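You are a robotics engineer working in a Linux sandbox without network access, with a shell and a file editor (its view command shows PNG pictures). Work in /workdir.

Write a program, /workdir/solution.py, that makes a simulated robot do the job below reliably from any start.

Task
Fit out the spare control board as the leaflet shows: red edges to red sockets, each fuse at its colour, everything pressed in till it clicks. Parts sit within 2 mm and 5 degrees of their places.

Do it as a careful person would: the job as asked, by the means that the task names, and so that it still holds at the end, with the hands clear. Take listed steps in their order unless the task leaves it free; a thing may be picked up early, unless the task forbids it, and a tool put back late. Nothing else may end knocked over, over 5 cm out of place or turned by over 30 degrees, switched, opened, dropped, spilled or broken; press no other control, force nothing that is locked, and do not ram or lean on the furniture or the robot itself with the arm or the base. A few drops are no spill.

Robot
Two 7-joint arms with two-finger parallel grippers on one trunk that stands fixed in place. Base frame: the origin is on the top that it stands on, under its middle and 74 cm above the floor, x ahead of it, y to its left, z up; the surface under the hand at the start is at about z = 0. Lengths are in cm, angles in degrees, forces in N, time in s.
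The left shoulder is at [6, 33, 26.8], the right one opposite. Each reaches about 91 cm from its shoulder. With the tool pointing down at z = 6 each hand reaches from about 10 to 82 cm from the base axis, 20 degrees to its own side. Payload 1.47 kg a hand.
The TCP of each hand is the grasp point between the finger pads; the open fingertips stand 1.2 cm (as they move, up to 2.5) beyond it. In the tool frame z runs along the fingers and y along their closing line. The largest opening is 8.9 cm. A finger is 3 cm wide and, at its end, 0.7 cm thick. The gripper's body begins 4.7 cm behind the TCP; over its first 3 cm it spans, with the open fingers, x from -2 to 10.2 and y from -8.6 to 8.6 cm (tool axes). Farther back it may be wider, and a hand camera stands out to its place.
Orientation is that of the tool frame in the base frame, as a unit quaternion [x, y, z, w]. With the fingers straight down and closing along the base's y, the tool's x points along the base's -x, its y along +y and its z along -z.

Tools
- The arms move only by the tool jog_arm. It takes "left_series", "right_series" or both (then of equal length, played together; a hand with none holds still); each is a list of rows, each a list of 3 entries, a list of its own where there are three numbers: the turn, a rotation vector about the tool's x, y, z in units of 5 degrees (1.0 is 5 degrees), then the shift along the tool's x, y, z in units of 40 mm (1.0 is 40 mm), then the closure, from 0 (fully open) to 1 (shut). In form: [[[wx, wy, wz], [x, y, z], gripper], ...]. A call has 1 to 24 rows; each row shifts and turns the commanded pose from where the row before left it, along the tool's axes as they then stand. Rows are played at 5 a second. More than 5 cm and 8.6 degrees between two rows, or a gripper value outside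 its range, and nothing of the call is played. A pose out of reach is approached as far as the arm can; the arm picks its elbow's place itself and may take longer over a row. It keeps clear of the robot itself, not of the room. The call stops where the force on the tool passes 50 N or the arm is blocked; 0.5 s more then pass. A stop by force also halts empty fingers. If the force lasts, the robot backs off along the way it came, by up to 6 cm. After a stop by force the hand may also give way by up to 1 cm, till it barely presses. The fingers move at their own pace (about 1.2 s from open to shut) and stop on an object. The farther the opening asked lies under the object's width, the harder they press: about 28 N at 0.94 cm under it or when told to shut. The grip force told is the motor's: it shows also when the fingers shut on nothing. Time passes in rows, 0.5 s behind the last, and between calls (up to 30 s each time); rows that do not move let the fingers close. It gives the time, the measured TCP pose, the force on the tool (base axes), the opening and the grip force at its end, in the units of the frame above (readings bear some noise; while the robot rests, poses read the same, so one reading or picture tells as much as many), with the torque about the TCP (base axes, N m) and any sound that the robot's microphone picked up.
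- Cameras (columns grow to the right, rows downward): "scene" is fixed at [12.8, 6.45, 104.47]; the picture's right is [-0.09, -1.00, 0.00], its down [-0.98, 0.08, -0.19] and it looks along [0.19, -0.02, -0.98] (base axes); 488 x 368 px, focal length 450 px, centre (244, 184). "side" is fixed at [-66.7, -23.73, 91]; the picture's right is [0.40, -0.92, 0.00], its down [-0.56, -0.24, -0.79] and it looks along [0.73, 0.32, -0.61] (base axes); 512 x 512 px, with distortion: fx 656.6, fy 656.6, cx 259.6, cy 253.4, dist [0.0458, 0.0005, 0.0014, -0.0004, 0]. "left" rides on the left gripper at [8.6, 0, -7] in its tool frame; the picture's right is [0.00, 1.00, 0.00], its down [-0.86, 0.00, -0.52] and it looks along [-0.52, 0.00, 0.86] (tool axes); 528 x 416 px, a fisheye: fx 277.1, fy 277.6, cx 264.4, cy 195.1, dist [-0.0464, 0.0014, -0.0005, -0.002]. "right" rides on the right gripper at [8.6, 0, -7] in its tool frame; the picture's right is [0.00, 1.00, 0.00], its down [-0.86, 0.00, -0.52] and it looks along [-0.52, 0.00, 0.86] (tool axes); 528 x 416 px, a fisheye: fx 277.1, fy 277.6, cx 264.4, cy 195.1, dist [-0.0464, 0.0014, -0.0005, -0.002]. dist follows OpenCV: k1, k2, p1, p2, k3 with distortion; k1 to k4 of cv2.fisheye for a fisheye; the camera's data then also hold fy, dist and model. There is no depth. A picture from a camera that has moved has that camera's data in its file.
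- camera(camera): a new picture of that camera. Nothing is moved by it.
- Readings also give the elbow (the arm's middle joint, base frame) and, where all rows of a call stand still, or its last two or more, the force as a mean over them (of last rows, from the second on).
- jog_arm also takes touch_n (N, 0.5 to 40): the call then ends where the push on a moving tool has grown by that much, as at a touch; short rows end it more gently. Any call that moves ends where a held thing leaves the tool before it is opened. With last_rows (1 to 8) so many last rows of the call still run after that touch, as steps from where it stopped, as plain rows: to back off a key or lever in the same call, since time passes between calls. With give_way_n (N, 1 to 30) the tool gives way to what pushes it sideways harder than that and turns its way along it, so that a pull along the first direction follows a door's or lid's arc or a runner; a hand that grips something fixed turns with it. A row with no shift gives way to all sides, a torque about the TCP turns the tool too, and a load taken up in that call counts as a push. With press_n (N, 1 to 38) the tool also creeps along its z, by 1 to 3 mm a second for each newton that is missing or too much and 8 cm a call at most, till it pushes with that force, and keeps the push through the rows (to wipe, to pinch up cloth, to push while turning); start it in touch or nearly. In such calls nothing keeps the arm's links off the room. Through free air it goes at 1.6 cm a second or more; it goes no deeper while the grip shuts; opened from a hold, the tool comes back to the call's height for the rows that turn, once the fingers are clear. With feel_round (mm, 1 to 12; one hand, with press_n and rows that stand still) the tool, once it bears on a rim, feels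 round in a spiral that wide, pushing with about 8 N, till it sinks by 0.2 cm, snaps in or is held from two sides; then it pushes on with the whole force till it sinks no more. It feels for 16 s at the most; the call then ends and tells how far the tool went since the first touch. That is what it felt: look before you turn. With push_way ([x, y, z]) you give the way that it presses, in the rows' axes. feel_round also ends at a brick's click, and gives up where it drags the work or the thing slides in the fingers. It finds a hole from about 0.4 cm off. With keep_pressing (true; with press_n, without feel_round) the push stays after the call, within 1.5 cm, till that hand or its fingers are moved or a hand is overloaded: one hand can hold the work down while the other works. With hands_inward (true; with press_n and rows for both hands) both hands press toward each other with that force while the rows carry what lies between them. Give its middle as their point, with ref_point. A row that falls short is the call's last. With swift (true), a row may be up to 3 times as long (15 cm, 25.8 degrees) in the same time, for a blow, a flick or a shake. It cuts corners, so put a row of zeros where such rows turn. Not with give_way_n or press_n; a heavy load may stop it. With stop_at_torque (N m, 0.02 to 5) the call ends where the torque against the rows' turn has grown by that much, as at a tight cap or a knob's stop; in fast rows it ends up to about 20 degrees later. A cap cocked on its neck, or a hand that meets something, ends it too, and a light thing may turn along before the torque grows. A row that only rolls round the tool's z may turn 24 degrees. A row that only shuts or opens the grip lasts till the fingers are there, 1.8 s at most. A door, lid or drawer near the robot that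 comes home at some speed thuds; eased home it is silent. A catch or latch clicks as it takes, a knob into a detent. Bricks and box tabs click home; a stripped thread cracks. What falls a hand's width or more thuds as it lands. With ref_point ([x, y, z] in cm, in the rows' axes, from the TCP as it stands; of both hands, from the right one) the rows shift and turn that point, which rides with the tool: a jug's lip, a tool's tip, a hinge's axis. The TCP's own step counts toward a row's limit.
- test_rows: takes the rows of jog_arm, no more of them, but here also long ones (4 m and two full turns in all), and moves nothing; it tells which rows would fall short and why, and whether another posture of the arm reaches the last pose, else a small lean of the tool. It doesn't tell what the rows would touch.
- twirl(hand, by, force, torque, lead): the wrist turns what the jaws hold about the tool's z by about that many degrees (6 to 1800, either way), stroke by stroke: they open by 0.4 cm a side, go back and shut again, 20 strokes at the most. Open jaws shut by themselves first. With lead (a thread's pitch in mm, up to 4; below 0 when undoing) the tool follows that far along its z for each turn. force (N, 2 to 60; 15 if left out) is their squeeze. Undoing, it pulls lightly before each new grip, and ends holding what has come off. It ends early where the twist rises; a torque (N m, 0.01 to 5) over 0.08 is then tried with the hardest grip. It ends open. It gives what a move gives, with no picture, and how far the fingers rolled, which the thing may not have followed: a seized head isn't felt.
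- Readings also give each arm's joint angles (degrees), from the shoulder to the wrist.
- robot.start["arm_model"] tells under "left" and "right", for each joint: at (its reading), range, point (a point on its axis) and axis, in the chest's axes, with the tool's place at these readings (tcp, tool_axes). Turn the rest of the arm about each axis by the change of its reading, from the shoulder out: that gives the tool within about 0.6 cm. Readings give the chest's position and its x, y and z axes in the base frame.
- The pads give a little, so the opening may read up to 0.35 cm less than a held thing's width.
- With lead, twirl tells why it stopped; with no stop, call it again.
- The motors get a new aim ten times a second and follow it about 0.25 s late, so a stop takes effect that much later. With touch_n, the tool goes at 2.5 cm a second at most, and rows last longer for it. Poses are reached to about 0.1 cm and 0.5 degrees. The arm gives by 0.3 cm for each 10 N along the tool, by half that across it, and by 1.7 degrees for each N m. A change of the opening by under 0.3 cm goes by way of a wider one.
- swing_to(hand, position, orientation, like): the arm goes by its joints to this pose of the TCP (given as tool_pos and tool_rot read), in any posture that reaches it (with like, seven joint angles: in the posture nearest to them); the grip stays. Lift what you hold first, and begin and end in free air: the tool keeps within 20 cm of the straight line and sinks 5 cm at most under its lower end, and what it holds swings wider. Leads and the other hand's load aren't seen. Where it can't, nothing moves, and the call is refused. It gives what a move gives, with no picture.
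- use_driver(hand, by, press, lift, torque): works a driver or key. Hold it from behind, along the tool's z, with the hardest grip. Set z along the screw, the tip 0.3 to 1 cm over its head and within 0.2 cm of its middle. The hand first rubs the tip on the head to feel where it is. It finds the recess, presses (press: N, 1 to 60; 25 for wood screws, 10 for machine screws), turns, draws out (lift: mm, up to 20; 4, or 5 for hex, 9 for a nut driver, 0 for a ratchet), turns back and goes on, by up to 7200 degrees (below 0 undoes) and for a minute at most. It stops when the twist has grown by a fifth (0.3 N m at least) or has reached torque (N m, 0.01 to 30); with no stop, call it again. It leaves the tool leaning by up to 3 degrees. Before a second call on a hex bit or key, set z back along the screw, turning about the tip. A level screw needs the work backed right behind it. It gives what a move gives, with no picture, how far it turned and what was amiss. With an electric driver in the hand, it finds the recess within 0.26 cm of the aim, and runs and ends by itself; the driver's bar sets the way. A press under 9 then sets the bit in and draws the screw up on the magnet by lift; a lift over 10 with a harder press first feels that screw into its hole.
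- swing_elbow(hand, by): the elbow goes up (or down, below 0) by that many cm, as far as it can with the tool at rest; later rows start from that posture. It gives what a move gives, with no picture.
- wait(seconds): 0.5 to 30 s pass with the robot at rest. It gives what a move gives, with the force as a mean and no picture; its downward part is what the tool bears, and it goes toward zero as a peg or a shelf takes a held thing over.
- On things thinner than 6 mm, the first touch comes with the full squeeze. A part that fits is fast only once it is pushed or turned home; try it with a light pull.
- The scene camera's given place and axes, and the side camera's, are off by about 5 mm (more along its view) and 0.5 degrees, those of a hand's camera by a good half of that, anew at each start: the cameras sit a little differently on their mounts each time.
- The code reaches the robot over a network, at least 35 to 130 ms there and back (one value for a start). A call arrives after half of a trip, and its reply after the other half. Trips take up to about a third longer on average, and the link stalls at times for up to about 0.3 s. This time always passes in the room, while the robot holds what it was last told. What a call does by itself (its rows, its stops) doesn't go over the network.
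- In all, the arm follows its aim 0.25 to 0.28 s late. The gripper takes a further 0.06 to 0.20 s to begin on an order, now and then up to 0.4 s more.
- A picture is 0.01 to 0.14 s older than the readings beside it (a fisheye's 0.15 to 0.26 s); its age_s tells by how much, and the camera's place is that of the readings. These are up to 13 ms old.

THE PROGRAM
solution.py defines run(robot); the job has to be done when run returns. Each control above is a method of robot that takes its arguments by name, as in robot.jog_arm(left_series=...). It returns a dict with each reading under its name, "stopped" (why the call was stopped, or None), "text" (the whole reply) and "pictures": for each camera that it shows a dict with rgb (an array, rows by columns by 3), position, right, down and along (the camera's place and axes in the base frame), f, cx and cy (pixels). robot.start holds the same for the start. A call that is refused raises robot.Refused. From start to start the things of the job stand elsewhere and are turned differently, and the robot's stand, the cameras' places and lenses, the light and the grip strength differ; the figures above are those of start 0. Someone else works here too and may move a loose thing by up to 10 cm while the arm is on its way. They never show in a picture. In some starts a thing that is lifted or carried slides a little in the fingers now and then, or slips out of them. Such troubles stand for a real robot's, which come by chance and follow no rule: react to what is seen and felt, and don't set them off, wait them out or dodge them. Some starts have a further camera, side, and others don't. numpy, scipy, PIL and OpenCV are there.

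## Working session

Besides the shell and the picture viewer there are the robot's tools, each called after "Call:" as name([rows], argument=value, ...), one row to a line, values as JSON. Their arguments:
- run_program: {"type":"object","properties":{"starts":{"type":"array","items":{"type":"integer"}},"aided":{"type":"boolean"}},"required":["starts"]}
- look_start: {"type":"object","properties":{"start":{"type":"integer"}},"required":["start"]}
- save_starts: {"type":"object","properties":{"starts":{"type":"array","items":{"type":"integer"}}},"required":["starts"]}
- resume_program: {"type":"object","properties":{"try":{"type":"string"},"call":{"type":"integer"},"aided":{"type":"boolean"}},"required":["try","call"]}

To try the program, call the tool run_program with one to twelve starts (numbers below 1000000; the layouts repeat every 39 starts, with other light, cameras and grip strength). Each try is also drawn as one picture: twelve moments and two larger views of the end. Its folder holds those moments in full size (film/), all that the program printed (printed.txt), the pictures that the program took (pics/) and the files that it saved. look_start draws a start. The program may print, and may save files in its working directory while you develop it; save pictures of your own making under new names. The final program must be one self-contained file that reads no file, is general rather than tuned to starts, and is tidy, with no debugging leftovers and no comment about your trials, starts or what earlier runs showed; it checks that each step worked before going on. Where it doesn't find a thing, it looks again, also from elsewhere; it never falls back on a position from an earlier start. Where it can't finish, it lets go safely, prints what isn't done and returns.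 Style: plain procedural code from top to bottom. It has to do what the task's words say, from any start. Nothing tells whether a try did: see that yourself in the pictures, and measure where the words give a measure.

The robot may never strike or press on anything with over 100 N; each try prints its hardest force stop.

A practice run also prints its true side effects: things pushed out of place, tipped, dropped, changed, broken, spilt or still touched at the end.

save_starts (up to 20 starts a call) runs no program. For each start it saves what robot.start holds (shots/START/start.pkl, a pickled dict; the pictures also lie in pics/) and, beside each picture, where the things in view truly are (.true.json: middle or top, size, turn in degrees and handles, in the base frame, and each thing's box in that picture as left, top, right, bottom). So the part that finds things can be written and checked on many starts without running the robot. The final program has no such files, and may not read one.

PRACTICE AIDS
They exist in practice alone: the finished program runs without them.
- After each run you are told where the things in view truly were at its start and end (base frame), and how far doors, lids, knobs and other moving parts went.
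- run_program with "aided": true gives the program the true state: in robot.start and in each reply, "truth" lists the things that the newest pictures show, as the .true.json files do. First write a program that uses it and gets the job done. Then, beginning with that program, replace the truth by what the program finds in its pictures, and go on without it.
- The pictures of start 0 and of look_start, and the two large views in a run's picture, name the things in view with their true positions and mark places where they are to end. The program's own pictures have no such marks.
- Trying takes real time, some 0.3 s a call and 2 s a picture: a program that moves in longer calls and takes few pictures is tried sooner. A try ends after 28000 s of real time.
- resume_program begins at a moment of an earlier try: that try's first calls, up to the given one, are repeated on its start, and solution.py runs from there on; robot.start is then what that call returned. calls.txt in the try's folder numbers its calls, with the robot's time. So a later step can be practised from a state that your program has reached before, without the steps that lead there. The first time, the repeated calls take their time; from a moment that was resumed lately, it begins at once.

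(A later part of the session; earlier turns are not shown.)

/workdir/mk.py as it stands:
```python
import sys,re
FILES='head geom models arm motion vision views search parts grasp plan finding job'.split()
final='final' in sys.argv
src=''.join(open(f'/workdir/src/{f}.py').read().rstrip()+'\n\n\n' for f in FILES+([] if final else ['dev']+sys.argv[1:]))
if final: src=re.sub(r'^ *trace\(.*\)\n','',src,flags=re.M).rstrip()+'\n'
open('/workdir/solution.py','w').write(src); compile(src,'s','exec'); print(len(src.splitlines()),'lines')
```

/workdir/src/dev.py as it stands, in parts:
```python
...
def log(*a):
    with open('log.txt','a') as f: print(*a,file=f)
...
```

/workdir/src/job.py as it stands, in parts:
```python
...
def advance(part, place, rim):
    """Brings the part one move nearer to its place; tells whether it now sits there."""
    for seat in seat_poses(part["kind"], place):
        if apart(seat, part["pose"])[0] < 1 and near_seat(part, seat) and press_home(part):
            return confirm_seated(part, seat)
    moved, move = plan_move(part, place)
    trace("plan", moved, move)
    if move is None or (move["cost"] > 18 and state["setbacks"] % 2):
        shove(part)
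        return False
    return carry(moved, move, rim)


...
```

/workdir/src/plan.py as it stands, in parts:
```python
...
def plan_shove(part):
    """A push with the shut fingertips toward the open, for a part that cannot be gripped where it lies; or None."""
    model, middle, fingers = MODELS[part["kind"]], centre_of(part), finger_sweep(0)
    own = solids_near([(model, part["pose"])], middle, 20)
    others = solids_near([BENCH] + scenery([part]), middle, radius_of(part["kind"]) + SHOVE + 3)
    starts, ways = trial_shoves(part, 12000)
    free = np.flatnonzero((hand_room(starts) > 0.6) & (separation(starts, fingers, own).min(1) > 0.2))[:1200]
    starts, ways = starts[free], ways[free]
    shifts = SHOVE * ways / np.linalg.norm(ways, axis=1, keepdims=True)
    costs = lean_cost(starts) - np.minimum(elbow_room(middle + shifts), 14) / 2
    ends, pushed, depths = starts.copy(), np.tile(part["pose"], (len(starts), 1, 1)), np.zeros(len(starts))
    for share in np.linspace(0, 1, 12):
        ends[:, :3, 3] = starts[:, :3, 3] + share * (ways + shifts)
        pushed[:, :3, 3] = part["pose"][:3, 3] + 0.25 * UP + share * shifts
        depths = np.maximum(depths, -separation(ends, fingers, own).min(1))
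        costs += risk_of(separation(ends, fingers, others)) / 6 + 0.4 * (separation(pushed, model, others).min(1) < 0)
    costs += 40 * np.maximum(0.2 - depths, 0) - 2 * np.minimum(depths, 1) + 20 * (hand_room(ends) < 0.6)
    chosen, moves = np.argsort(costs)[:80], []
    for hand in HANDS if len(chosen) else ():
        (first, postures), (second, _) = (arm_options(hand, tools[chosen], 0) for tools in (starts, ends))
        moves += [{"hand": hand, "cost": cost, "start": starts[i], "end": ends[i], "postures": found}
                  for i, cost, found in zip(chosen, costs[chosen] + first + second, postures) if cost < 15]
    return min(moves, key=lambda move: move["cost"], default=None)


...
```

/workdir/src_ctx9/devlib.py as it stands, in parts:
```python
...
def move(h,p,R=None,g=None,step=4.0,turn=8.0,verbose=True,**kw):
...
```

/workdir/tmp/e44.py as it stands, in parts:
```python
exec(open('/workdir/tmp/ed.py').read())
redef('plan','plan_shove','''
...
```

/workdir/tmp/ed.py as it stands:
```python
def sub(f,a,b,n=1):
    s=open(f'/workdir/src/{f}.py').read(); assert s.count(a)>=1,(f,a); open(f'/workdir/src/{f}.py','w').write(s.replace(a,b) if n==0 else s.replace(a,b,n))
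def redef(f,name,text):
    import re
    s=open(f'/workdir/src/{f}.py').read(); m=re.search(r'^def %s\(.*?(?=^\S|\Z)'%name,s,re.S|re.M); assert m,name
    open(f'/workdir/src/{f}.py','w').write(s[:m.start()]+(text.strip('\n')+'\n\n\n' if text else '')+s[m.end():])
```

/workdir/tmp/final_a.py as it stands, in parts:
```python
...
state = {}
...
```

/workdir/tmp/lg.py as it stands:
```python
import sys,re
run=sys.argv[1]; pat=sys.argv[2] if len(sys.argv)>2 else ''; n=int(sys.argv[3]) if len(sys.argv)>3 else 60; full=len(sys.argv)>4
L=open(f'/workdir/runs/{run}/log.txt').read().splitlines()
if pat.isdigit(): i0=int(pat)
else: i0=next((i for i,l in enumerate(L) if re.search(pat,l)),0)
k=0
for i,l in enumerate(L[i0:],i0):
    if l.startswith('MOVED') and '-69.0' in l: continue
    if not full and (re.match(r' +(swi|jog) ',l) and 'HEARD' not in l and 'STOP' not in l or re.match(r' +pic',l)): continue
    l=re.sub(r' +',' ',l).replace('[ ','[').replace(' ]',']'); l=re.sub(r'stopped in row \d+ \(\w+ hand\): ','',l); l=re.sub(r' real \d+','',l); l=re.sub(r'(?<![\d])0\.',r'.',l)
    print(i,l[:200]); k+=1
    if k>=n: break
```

View /workdir/start0/pics/000_side.png

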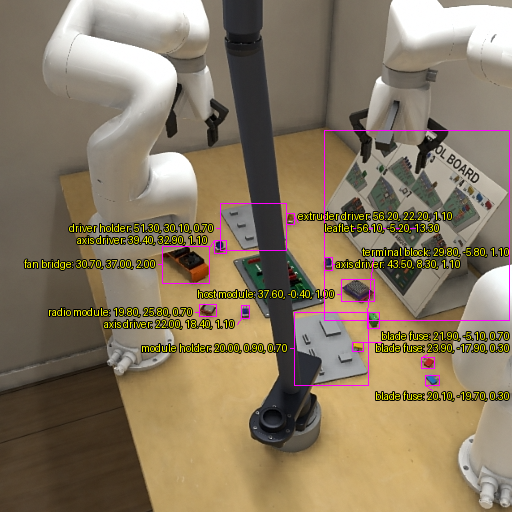

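```bash
cd /workdir && python - <<'EOF'
exec(open('tmp/ed.py').read())
sub('plan','chosen, moves = np.argsort(costs)[:80], []','chosen, moves = np.argsort(costs)[:400], []')
EOF
python mk.py; python tmp/sm.py 028 1 6; grep -n '^PLAN' runs/028_start1/log.txt | cut -c1-220 | sed -n '7,14p'; python tmp/lg.py 028_start1 399 40
```

```text
2701 lines
028_start1 73:axis Fr oo!SI | 118:axis Fl oo!SI | 159:axis Fl (slip)I | 186:axis Fl oo!SI | 229:axis Fl oo!S[5id] | 281:extr Fl oo!SIi | 323:red Hl MRoo!SII | 399:blue dr II | 460:blue dl II | 505:blue N I | 527:blue N I | 544:blue N I | 567:blue N I | 586:blue N I | 607:blue N I | 624:blue N I | 643:blue N I | 658:blue N I | 681:blue N I | 700:blue N I | 715:blue N I | 736:blue N I | 754:blue N I | 772:blue N I | 790:blue N I | 805:blue N I | 828:blue N 
028_start6 78:axis Hl I | 111:axis Fl ox4!S | 179:axis Fl oo!SI | 223:axis Fl oo!SI | 265:axis Fl oo!SII | 308:extr Fl oo!SII | 348:red dl  | 373:red Hl oo!SI | 446:blue dr  | 468:blue Hr oo!SI | 538:yell Fr ox5(pop)o!SSI | 656:term Fr oo!S | 693:radi dl bI | 718:radi Fl Roo!S | 763:host Fl oo!S | 798:fan Fl oo!S
324:PLAN red fuse [30.54  4.14  0.64] up [-0.3  -0.95 -0.12] [err 0,-1,-3 tilt 97/101] HAND left cost 6.61 grip 1,0 bite 0.20 tip [ 0.   -0.04 -0.54] lean 19 | right cost 0.91 grip 1,1 bite 0.50 tip [-0.02  0.    1.32] l
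400:PLAN blue fuse [ 26.6  -10.61   0.29] up [-0.    0.99  0.15] [err 11,1,1 tilt 82/90] down right cost 21.74 grip 0,2 bite 0.15 tip [-0.96  0.67  0.91] lean 35 -> 34 to [-20.38 -16.18   0.23]
461:PLAN blue fuse [27.03 -9.52  0.27] up [-0.   -0.99  0.14] [err -2,-3,-1 tilt 82/90] down left cost 22.47 grip 0,2 bite 0.14 tip [ 0.82 -0.89  0.91] lean 45 -> 44 to [-22.84 -19.89   0.23]
506:PLAN blue fuse [27.57 -8.68  0.27] up [0.   0.98 0.18] [err 2,3,0 tilt 79/90] None
528:PLAN blue fuse [27.58 -8.7   0.25] up [0.   0.99 0.16] [err 3,1,-2 tilt 81/90] None
545:PLAN blue fuse [27.56 -8.74  0.46] up [ 0.01 -0.95 -0.32] [err 2,-2,18 tilt 108/90] None
568:PLAN blue fuse [27.66 -8.73  0.36] up [ 0.13 -0.99  0.03] [err 11,-2,8 tilt 88/90] None
587:PLAN blue fuse [27.64 -8.71  0.26] up [ 0.   -0.98  0.2 ] [err 9,1,-2 tilt 78/90] None
399 PLAN blue fuse [26.6 -10.61 .29] up [-. .99 .15] [err 11,1,1 tilt 82/90] down right cost 21.74 grip 0,2 bite .15 tip [-.96 .67 .91] lean 35 -> 34 to [-20.38 -16.18 .23]
407  refit blue fuse [26.56 -10.62 .27] up [-. .99 .15] [err 7,0,-1 tilt 81/90] moved [.03 .04 -.02 -.29 -.05 -.46] sh .88 fi .81 hue .94 lead .00 g 249 GOOD
410  refit blue fuse [26.56 -10.62 .26] up [-. .99 .17] [err 8,1,-1 tilt 80/90] moved [.01 -.01 -.03 -1.06 -.32 -.61] sh .80 fi .72 hue .94 lead .00 g 379 GOOD
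411  jog r t 510.3 [25.89 -10.87 3.18] lean 35 gap 2.56 F [.4, -.2, 1.2] STOP touch
412  at grasp tool off [-.07 -.04 .2 .21 -.4 .16]
446  identify at [30. 14.6 .67] [5.4 . .1 . .4 . .6 . .1] radio module [29.53 14.69 .7] up [-.02 -.02 1.] [err 4,0,3 tilt 1/0] sh .89 fi .70 hue .72 lead .83 g 975 GOOD
447  refit radio module [29.53 14.69 .69] up [-.01 -.01 1.] [err 3,0,2 tilt 1/0] moved [.01 .01 -.01 .44 -.56 -.01] sh .89 fi .70 hue .72 lead .83 g 976 GOOD
458  identify at [27.2 -9.4 .68] [3.8 . .1 . .1 . . 1.9 .] blue fuse [27.03 -9.52 .28] up [-. -.99 .13] [err -2,-3,0 tilt 82/90] sh .90 fi .75 hue .95 lead .00 g 607 GOOD
459  refit blue fuse [27.03 -9.52 .27] up [-. -.99 .14] [err -2,-3,-1 tilt 82/90] moved [. . -.01 -.19 -.21 -.02] sh .90 fi .75 hue .95 lead .00 g 607 GOOD
460 PLAN blue fuse [27.03 -9.52 .27] up [-. -.99 .14] [err -2,-3,-1 tilt 82/90] down left cost 22.47 grip 0,2 bite .14 tip [.82 -.89 .91] lean 45 -> 44 to [-22.84 -19.89 .23]
467  refit blue fuse [27. -9.5 .25] up [-. -.99 .15] [err -5,-1,-2 tilt 82/90] moved [.04 .01 -.02 -.53 -.04 -.24] sh .88 fi .77 hue .94 lead .00 g 394 GOOD
470  refit blue fuse [27.01 -9.52 .26] up [-. -.99 .17] [err -4,-2,-1 tilt 80/90] moved [-.01 . -.01 -1.32 -.44 -.45] sh .58 fi .62 hue .65 lead .00 g 498 GOOD
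471  jog l t 603.3 [25.99 -9.52 3.09] lean 45 gap 2.6 F [.0, .2, 1.1] STOP touch
472  at grasp tool off [.01 -.05 .18 .12 -.16 .27]
490  identify at [14. -19.4 .68] [5. . .5 4. . . . . .7] terminal block [14.07 -19.27 1.1] up [. . 1.] [err 5,-4,2 tilt 0/0] sh .92 fi .67 hue .95 lead .00 g 758 GOOD
491  refit terminal block [14.08 -19.27 1.1] up [. . 1.] [err 5,-4,2 tilt 0/0] moved [-. . -. .06 .09 .05] sh .92 fi .67 hue .95 lead .00 g 756 GOOD
503  identify at [27.6 -8.6 .68] [3.8 . .1 . .1 . . 1.3 .] blue fuse [27.57 -8.68 .29] up [-.01 .98 .18] [err 2,3,1 tilt 79/90] sh .78 fi .65 hue .85 lead .00 g 695 GOOD
504  refit blue fuse [27.57 -8.68 .27] up [. .98 .18] [err 2,3,0 tilt 79/90] moved [. . -.02 .1 -.74 .04] sh .78 fi .65 hue .85 lead .00 g 695 GOOD
505 PLAN blue fuse [27.57 -8.68 .27] up [. .98 .18] [err 2,3,0 tilt 79/90] None
525  identify at [27.6 -8.6 .68] [3.8 .1 .1 . .1 . . 1.3 .] blue fuse [27.58 -8.7 .24] up [.01 .99 .16] [err 3,1,-4 tilt 81/90] sh .80 fi .67 hue .90 lead .00 g 601 GOOD
526  refit blue fuse [27.58 -8.7 .25] up [. .99 .16] [err 3,1,-2 tilt 81/90] moved [-. -. .02 .16 .33 .02] sh .79 fi .66 hue .90 lead .00 g 597 GOOD
527 PLAN blue fuse [27.58 -8.7 .25] up [. .99 .16] [err 3,1,-2 tilt 81/90] None
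542  identify at [27.6 -8.6 .68] [4.1 .1 .1 . .2 . . 1.2 .] blue fuse [27.57 -8.75 .36] up [.03 -.95 -.3] [err 2,-3,9 tilt 108/90] sh .71 fi .52 hue .73 lead .00 g 620 GOOD
543  refit blue fuse [27.56 -8.74 .46] up [.01 -.95 -.32] [err 2,-2,18 tilt 108/90] moved [. -.01 .11 1.25 -1.2 .25] sh .70 fi .50 hue .72 lead .00 g 603 GOOD
544 PLAN blue fuse [27.56 -8.74 .46] up [.01 -.95 -.32] [err 2,-2,18 tilt 108/90] None
565  identify at [27.6 -8.6 .68] [4.1 .1 .1 . .1 . . 1.2 .] blue fuse [27.66 -8.73 .24] up [.14 -.99 .06] [err 11,-1,-4 tilt 86/90] sh .75 fi .61 hue .94 lead .00 g 697 GOOD
566  refit blue fuse [27.66 -8.73 .36] up [.13 -.99 .03] [err 11,-2,8 tilt 88/90] moved [-. .01 .15 2.2 -.08 -.1] sh .74 fi .60 hue .94 lead .00 g 688 GOOD
567 PLAN blue fuse [27.66 -8.73 .36] up [.13 -.99 .03] [err 11,-2,8 tilt 88/90] None
584  identify at [27.6 -8.6 .68] [4. .1 .1 . .1 . . 1.2 .] blue fuse [27.64 -8.71 .26] up [.03 -.98 .21] [err 9,1,-2 tilt 78/90] sh .78 fi .69 hue .94 lead .00 g 723 GOOD
585  refit blue fuse [27.64 -8.71 .26] up [. -.98 .2] [err 9,1,-2 tilt 78/90] moved [.01 . .01 .69 -1.33 .01] sh .78 fi .69 hue .94 lead .00 g 715 GOOD
586 PLAN blue fuse [27.64 -8.71 .26] up [. -.98 .2] [err 9,1,-2 tilt 78/90] None
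605  identify at [27.6 -8.6 .68] [3.9 . .1 . .1 . . 1.2 .] blue fuse [27.55 -8.76 .36] up [-.05 .88 -.48] [err 0,-5,8 tilt 119/90] sh .75 fi .59 hue .81 lead .00 g 685 GOOD
606  refit blue fuse [27.54 -8.76 .58] up [-.01 .86 -.5] [err -1,-4,31 tilt 120/90] moved [-. -.01 .25 1.96 -1.86 .02] sh .72 fi .54 hue .80 lead .00 g 651 GOOD
607 PLAN blue fuse [27.54 -8.76 .58] up [-.01 .86 -.5] [err -1,-4,31 tilt 120/90] None
622  identify at [27.6 -8.6 .68] [3.8 . .1 . .1 . . 1.3 .] blue fuse [27.55 -8.69 .24] up [-.01 -.99 .17] [err 0,2,-4 tilt 80/90] sh .74 fi .64 hue .86 lead .00 g 667 GOOD
623  refit blue fuse [27.55 -8.69 .25] up [. -.99 .17] [err 0,2,-2 tilt 80/90] moved [-. -. .01 .03 .54 -.] sh .74 fi .64 hue .86 lead .00 g 667 GOOD
624 PLAN blue fuse [27.55 -8.69 .25] up [. -.99 .17] [err 0,2,-2 tilt 80/90] None
641  identify at [27.6 -8.6 .68] [3.9 .1 .1 . .1 . . 1.3 .] blue fuse [27.58 -8.71 .2] up [.01 .99 .14] [err 3,0,-8 tilt 82/90] sh .73 fi .63 hue .86 lead .00 g 649 GOOD
642  refit blue fuse [27.58 -8.71 .23] up [. .99 .14] [err 3,0,-5 tilt 82/90] moved [-. -. .04 .38 .84 .08] sh .74 fi .62 hue .85 lead .00 g 653 GOOD
643 PLAN blue fuse [27.58 -8.71 .23] up [. .99 .14] [err 3,0,-5 tilt 82/90] None
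```

```bash
cd /workdir && time python tmp/s1.py
```

```text
028_start25 [ 4.097 -4.609  2.949] [-0.008  0.725 -0.688]
radio module down l 12.0 g0 b0.57 [ 0.  -0.3  0.3] ln -18>25 [0. 1. 0.] 1
('right', np.float64(-5.6), array([ 2.636, -1.359,  2.928]), array([ 2.976, -7.177,  0.005]), array([6.127]), array([ 0.075,  0.997, -0.029])) 3.5
('left', np.float64(-5.7), array([ 2.532, -1.655,  3.284]), array([ 1.275, -7.988,  0.004]), array([18.613]), array([ 0.614,  0.723, -0.318])) 3.7
('right', np.float64(-5.4), array([ 3.595, -1.216,  3.242]), array([-1.925, -6.564,  0.001]), array([13.385]), array([ 0.868, -0.445, -0.223])) 3.8
028_start1 [27.571 -8.681  0.276] [-0.    -0.983  0.181]
blue fuse None None 4
('right', np.float64(-0.1), array([ 27.112, -12.616,   1.354]), array([ 2.595,  7.147, -0.002]), array([51.367]), array([ 0.514, -0.365,  0.776])) 2.0
('left', np.float64(0.1), array([ 27.576, -12.677,   1.632]), array([ 1.775,  7.492, -0.002]), array([51.042]), array([ 0.572, -0.265,  0.776])) 1.9
('right', np.float64(-0.0), array([ 28.568, -12.666,   1.407]), array([-0.069,  7.351, -0.001]), array([40.611]), array([ 0.644, -0.423,  0.638])) 1.9
028_start1 [ 26.598 -10.608   0.291] [0.001 0.99  0.142]
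blue fuse down l 23.5 g2 b0.15 [-1.1  0.9  0.9] ln 48>47 [0. 1. 0.] 2
('right', np.float64(-1.4), array([ 27.67 , -12.944,   1.535]), array([-1.372,  5.484, -0.001]), array([49.476]), array([ 0.447, -0.488,  0.749])) 2.0
('right', np.float64(-1.4), array([ 27.283, -14.238,   1.465]), array([ 0.197,  7.154, -0.002]), array([53.131]), array([ 0.515, -0.316,  0.797])) 2.1
('right', np.float64(-1.5), array([ 27.872, -13.043,   1.46 ]), array([-0.872,  6.156, -0.001]), array([48.615]), array([ 0.642, -0.16 ,  0.75 ])) 2.0
028_start6 [ 18.026 -22.945   0.268] [-0.014  0.996  0.091]
yellow fuse down l 18.3 g2 b0.15 [-1.   0.5  0.9] ln -28>-27 [0. 1. 0.] 2
('right', np.float64(-3.4), array([ 17.518, -25.998,   0.717]), array([-1.354,  5.932,  0.002]), array([20.73]), array([ 0.648,  0.681, -0.342])) 2.0
('right', np.float64(-3.5), array([ 18.332, -26.02 ,   1.178]), array([-1.311,  5.779,  0.001]), array([36.736]), array([-0.08 , -0.798,  0.597])) 1.9
('left', np.float64(-3.5), array([ 17.886, -26.863,   1.24 ]), array([-1.663,  6.968,  0.002]), array([36.881]), array([ 0.583,  0.561, -0.588])) 1.9
real	0m44.175s
user	0m42.383s
sys	0m1.066s
```

```bash
cd /workdir && grep -H '^PLAN' runs/02[5-8]_start*/log.txt | python -c "
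import sys,re
for l in sys.stdin:
    m=re.search(r'cost ([\d.]+)',l)
    if m and float(m[1])>11: print(re.sub(r' +',' ',l.strip().replace('runs/','').replace('/log.txt:PLAN',''))[:210])
"; cat src/dev.py | head -80
```

```text
028_start1 blue fuse [ 26.6 -10.61 0.29] up [-0. 0.99 0.15] [err 11,1,1 tilt 82/90] down right cost 21.74 grip 0,2 bite 0.15 tip [-0.96 0.67 0.91] lean 35 -> 34 to [-20.38 -16.18 0.23]
028_start1 blue fuse [27.03 -9.52 0.27] up [-0. -0.99 0.14] [err -2,-3,-1 tilt 82/90] down left cost 22.47 grip 0,2 bite 0.14 tip [ 0.82 -0.89 0.91] lean 45 -> 44 to [-22.84 -19.89 0.23]
028_start13 blue fuse [31.28 13.74 0.3 ] up [-0.01 1. -0.01] [err -5,3,-6 tilt 90/90] down left cost 12.46 grip 0,2 bite 0.15 tip [1.1 0.01 0.91] lean -4 -> -5 to [-16.67 -10.14 0.27]
028_start18 yellow fuse [26.91 1.24 0.83] up [ 0. -1. 0.01] [err 2,-12,-4 tilt 89/90] down right cost 11.04 grip 0,2 bite 0.17 tip [-0.86 0.13 0.91] lean 1 -> 0 to [36.4 4.89 0.22]
028_start25 red fuse [ -0.6 -19.71 0.28] up [0.01 1. 0.01] [err 10,-4,-4 tilt 89/90] down right cost 11.41 grip 1,0 bite 0.27 tip [0. 0.31 0.57] lean -15 -> -15 to [-20.9 -5.11 0.24]
028_start25 radio module [ 4.36 -4.66 2.88] up [ 0.17 0.54 -0.83] [err 25,-2,-4 tilt 146/135] down right cost 28.81 grip 0,1 bite 0.16 tip [ 0.12 0. -0.14] lean 51 -> -36 to [ -1.48 -13.18 1.06]
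028_start3 red fuse [16.47 7.29 0.24] up [ 0. -1. -0.] [err 13,3,-7 tilt 90/90] HAND right cost 13.16 grip 1,0 bite 0.15 tip [ 0. -0.1 -0.49] lean 1 | left cost 0.79 grip 1,1 bite 0.50 tip [-0.35 0. 1.33] lean 
028_start3 red fuse [16.48 7.32 0.27] up [-0. 1. 0.02] [err 14,6,-4 tilt 89/90] HAND right cost 12.26 grip 1,0 bite 0.15 tip [ 0. 0.12 -0.63] lean 0 | left cost 0.83 grip 1,1 bite 0.49 tip [0.34 0. 1.33] lean 0
028_start4 blue fuse [27.37 -1.7 0.57] up [ 0.3 -0.95 0.01] [err 3,5,-7 tilt 90/91] down left cost 16.32 grip 0,2 bite 0.15 tip [-1.01 -0.55 0.91] lean -11 -> -28 to [-25.3 -23.62 0.22]
028_start6 red fuse [19.79 0.68 0.82] up [0.01 1. 0. ] [err 2,5,-11 tilt 90/90] down left cost 11.02 grip 1,0 bite 0.30 tip [ 0. -0.05 0.6 ] lean -1 -> -1 to [-15.56 -10.66 0.26]
028_start6 yellow fuse [ 18.03 -22.94 0.27] up [-0.01 1. 0.09] [err 1,4,-5 tilt 85/90] FIT right cost 12.75 grip 1,0 bite 0.30 tip [0. 1.23 1.08] lean 62 -> -23 to [ 6.2 -4. 1.75]
028_start6 radio module [10.28 -1.87 1.73] up [ 1. -0.01 -0.09] [err -220,-19,10 tilt 95/0] down left cost 17.83 grip 0,1 bite 0.15 tip [ 1.19 0. -0.53] lean 24 -> 19 to [ -8.51 -13.59 1.06]
028_start8 blue fuse [24.48 22.81 0.3 ] up [-0. 0.99 0.15] [err 3,-1,-2 tilt 81/90] down right cost 21.55 grip 0,2 bite 0.15 tip [-1.04 0.48 0.91] lean -26 -> -25 to [31.83 14.52 0.26]
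028_start8 yellow fuse [23.71 3.92 0.86] up [ 0.01 -1. 0.01] [err 4,-1,-5 tilt 90/90] down right cost 11.21 grip 0,2 bite 0.17 tip [0.12 0.13 0.91] lean -1 -> 0 to [37.29 3.75 0.26]
import pickle, copy
np.set_printoptions(precision=2, suppress=True, linewidth=250)
DEV={'n':0,'t0':time.time(),'truth':[],'cpu':0,'where':{}}
def log(*a):
    with open('log.txt','a') as f: print(*a,file=f)
def deg(d): return np.r_[d[:3],np.degrees(d[3:])]
def onb(p): return apply(inverse(state['board']),p) if state.get('board') is not None else np.array(p)
def vs(j): return 'sh %.2f fi %.2f hue %.2f lead %.2f g %d %s'%(j['share'],j['fine'],j['hue'],j['lead'],j['gain'],'GOOD' if j['good'] else 'bad')
def er(kind,T):
    c=apply(T,middle_of(MODELS[kind])); th=[t for t in DEV['truth'] if t['name'].split()[-1]==kind.split()[-1]]
    if th:
        t=min(th,key=lambda t:np.linalg.norm(c-t['centre']))
        if np.linalg.norm(c-t['centre'])<3: return "[err %d,%d,%d tilt %d/%d]"%(*np.round(100*(c-t['centre'])@state['board'][:3,:3]),np.degrees(np.arccos(min(1,T[2,2]))).round(),t['tilt'])
    return ''
def ps(kind,T): return f"{kind} {onb(apply(T,middle_of(MODELS[kind])))} up {T[2,:3]} {er(kind,T)}"
def trace(name,a,r):
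    if name in('ranked',): return
    if name in('swing_to','jog_arm'): DEV['cpu']=time.process_time()
    if name=='refused': log('REFUSED',a,r)
    elif name=='picture':
        DEV['n']+=1
        keep={k:copy.deepcopy(state.get(k)) for k in('board','mount','leaflet','holders','parts','held','camera_in_tool','parking','walls')}
        pickle.dump(dict(pic={k:v for k,v in a.items() if k!='rgb'},cam=r['name'],state=keep,readings={k:v for k,v in state['readings'].items() if k not in('pictures','text','arm_model','truth')}),open(f"v{DEV['n']:03d}.pkl",'wb'))
        log(f"  pic {DEV['n']} {r['name']}")
    elif name in('swing_to','jog_arm'):
        h=a.get('hand') or ('left' if 'left_series' in a else 'right')
        log('    ',name[:3],h[0],'t',r['clock'],onb(r[h+'_tool_pos']),'lean %.0f'%np.degrees(np.arccos(min(1,-tool_pose(h)[2,2]))),'gap',r[h+'_finger_gap'],'F',r[h+'_wrist_force'],('dq %.0f'%np.abs(np.array(r[h+'_joint angles'])-a['like']).max()) if 'like' in a else '',
            ('STOP '+r['stopped'].replace('the force on the tool changed by as much as was asked','touch').split(';')[0][:120]) if r['stopped'] else '',('HEARD '+str(r['heard'])) if r.get('heard') else '','real %.0f'%(time.time()-DEV['t0']))
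    elif name=='board': log('board score %.2f'%a,[round(f[1],2) for f in r])
    elif name=='holder': log('holder score %.2f'%a,[round(f[2],2) for f in r],onb(r[0][1][:3,3]),{h:deg(difference(state['mount'][h],np.eye(4))) for h in HANDS})
    elif name=='calibrated': log('calibrated tips',list(a),{h:deg(difference(r[h],np.eye(4))) for h in HANDS},state['board'][:3,3])
    elif name=='identify': log('  identify at',onb(a[1]),a[2].round(1),ps(a[0],r[0]),vs(r[1]))
    elif name=='refit': log('  refit',ps(a['kind'],r[0]),'moved',deg(difference(r[0],a['pose'])),vs(r[1]))
    elif name=='plan':
        ln=lambda T:round(np.degrees(np.arccos(-T[2,2])))*(1 if T[2,0]>0 else -1); m=r
        ds=lambda m:f"{m['hand']} cost {m['cost']:.2f} grip {int(m['centre'][2]>.95)},{m['axis']} bite {m['bite']:.2f} tip {apply(m['tool'],[0,0,finger_tip(m['width'])])}"
        if m is None: t='None'
        elif 'taker' in m: t=f"HAND {ds(m)} lean {ln(a['pose']@m['tool'])} | {ds(m['taker'])} lean {ln(m['taker']['goal']@m['taker']['tool'])} meet {onb(m['meeting'][:3,3]).round()} {ln(m['meeting']@m['tool'])} {ln(m['meeting']@m['taker']['tool'])}"
        else: t=f"{'FIT' if m['fitting'] else 'down'} {ds(m)} lean {ln(a['pose']@m['tool'])} -> {ln(m['goal']@m['tool'])} to {onb(m['goal'][:3,3])}"
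        log('PLAN',ps(a['kind'],a['pose']),t)
    elif name=='meeting': log('  meeting',ps(a['kind'],a['pose']),'moved',deg(r[0]),vs(r[1]))
    elif name in('at grasp','pushed'): log('  '+name,'tool off',np.kron(np.eye(2),state['board'][:3,:3].T)@deg(difference(state['tool'][a],r)))
    elif name=='over seat': log('  over seat: tool off',np.kron(np.eye(2),state['board'][:3,:3].T)@deg(difference(state['tool'][a],r[0])),'board seen',deg(difference(r[1],state['board'])))
    elif name=='held':
        h=next(h for h in HANDS if state['held'][h] is a); T=state['tool'][h]@r[0]
        log('  held change',deg(difference(r[0],a['in_hand'])),'slid %.2f'%r[1],vs(r[2]),'was',er(a['kind'],state['tool'][h]@a['in_hand']),'now',er(a['kind'],T))
    elif name=='seated': log('SEATED?',ps(a['kind'],a['pose']),vs(r))
    elif name=='off seat': log('  off seat %.2f %.2f %.1f'%r)
    elif name=='travel':
        if r!='there': log('  TRAVEL',a[0],r,'zone' if a[2] else '',joints_of(a[0]).round(),travel_gaps(a[0],joints_of(a[0]),a[2])[0],a[1].round(),travel_gaps(a[0],a[1],a[2])[0])
    elif name=='shove': log('SHOVE',ps(a['kind'],a['pose']),r and (r['hand'],round(r['cost'],1),onb(apply(r['start'],[0,0,finger_tip(0)])),(r['end']-r['start'])[:3,3]@state['board'][:3,:3],lean_of(r['start'][None])))
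    elif name=='mishap':
        import traceback; log('MISHAP',traceback.format_exc())
    else: log(name,a,r)
_run=run
def run(robot):
    pickle.dump({k:v for k,v in robot.start.items() if k!='pictures'},open('start.pkl','wb'))
    def note(r):
        th=r.get('truth'); th=th['things'] if isinstance(th,dict) else th
        if th is not None:
            DEV['truth']=th
            for t in th:
                if t['name'][-4:] in('flet','lder') and state.get('board') is not None and abs(onb(t['centre'])[0])<55:
                    w=(t['centre'],t['yaw']); o=DEV['where'].setdefault(t['name'],w)
                    if o!=w: log('MOVED',t['name'],o,w); DEV['where'][t['name']]=w
        return r
    class Wrapped:
        start=robot.start; Refused=robot.Refused
        def camera(self,**k): return note(robot.camera(**k))
        def __getattr__(self,n): return getattr(robot,n)
        def swing_to(self,**k):
            h=k['hand']; rec=dict(hand=h,q0=joints_of(h),like=np.array(k['like']),other=joints_of(other_hand(h)),t0=state['readings']['clock'],gap=state['readings'][h+'_finger_gap'],held=state['held'][h] is not None,cpu=time.process_time()-DEV['cpu'])
            try:
                r=robot.swing_to(**k); rec.update(q1=np.array(r[h+'_joint angles']),t1=r['clock'],stopped=r['stopped'],text=r['text'][:200]); return r
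            finally:
                with open('swings.pkl','ab') as f: pickle.dump(rec,f)
    try: _run(Wrapped())
    except Exception:
        import traceback; log(traceback.format_exc()); raise
```

```bash
cd /workdir && python - <<'EOF'
exec(open('tmp/ed.py').read())
sub('job','''if move is None or (move["cost"] > 18 and state["setbacks"] % 2):''','''if move is None or (move["cost"] > 18 and state["setbacks"] % 2 == 0):''')
EOF
python mk.py
```

```text
2701 lines
```

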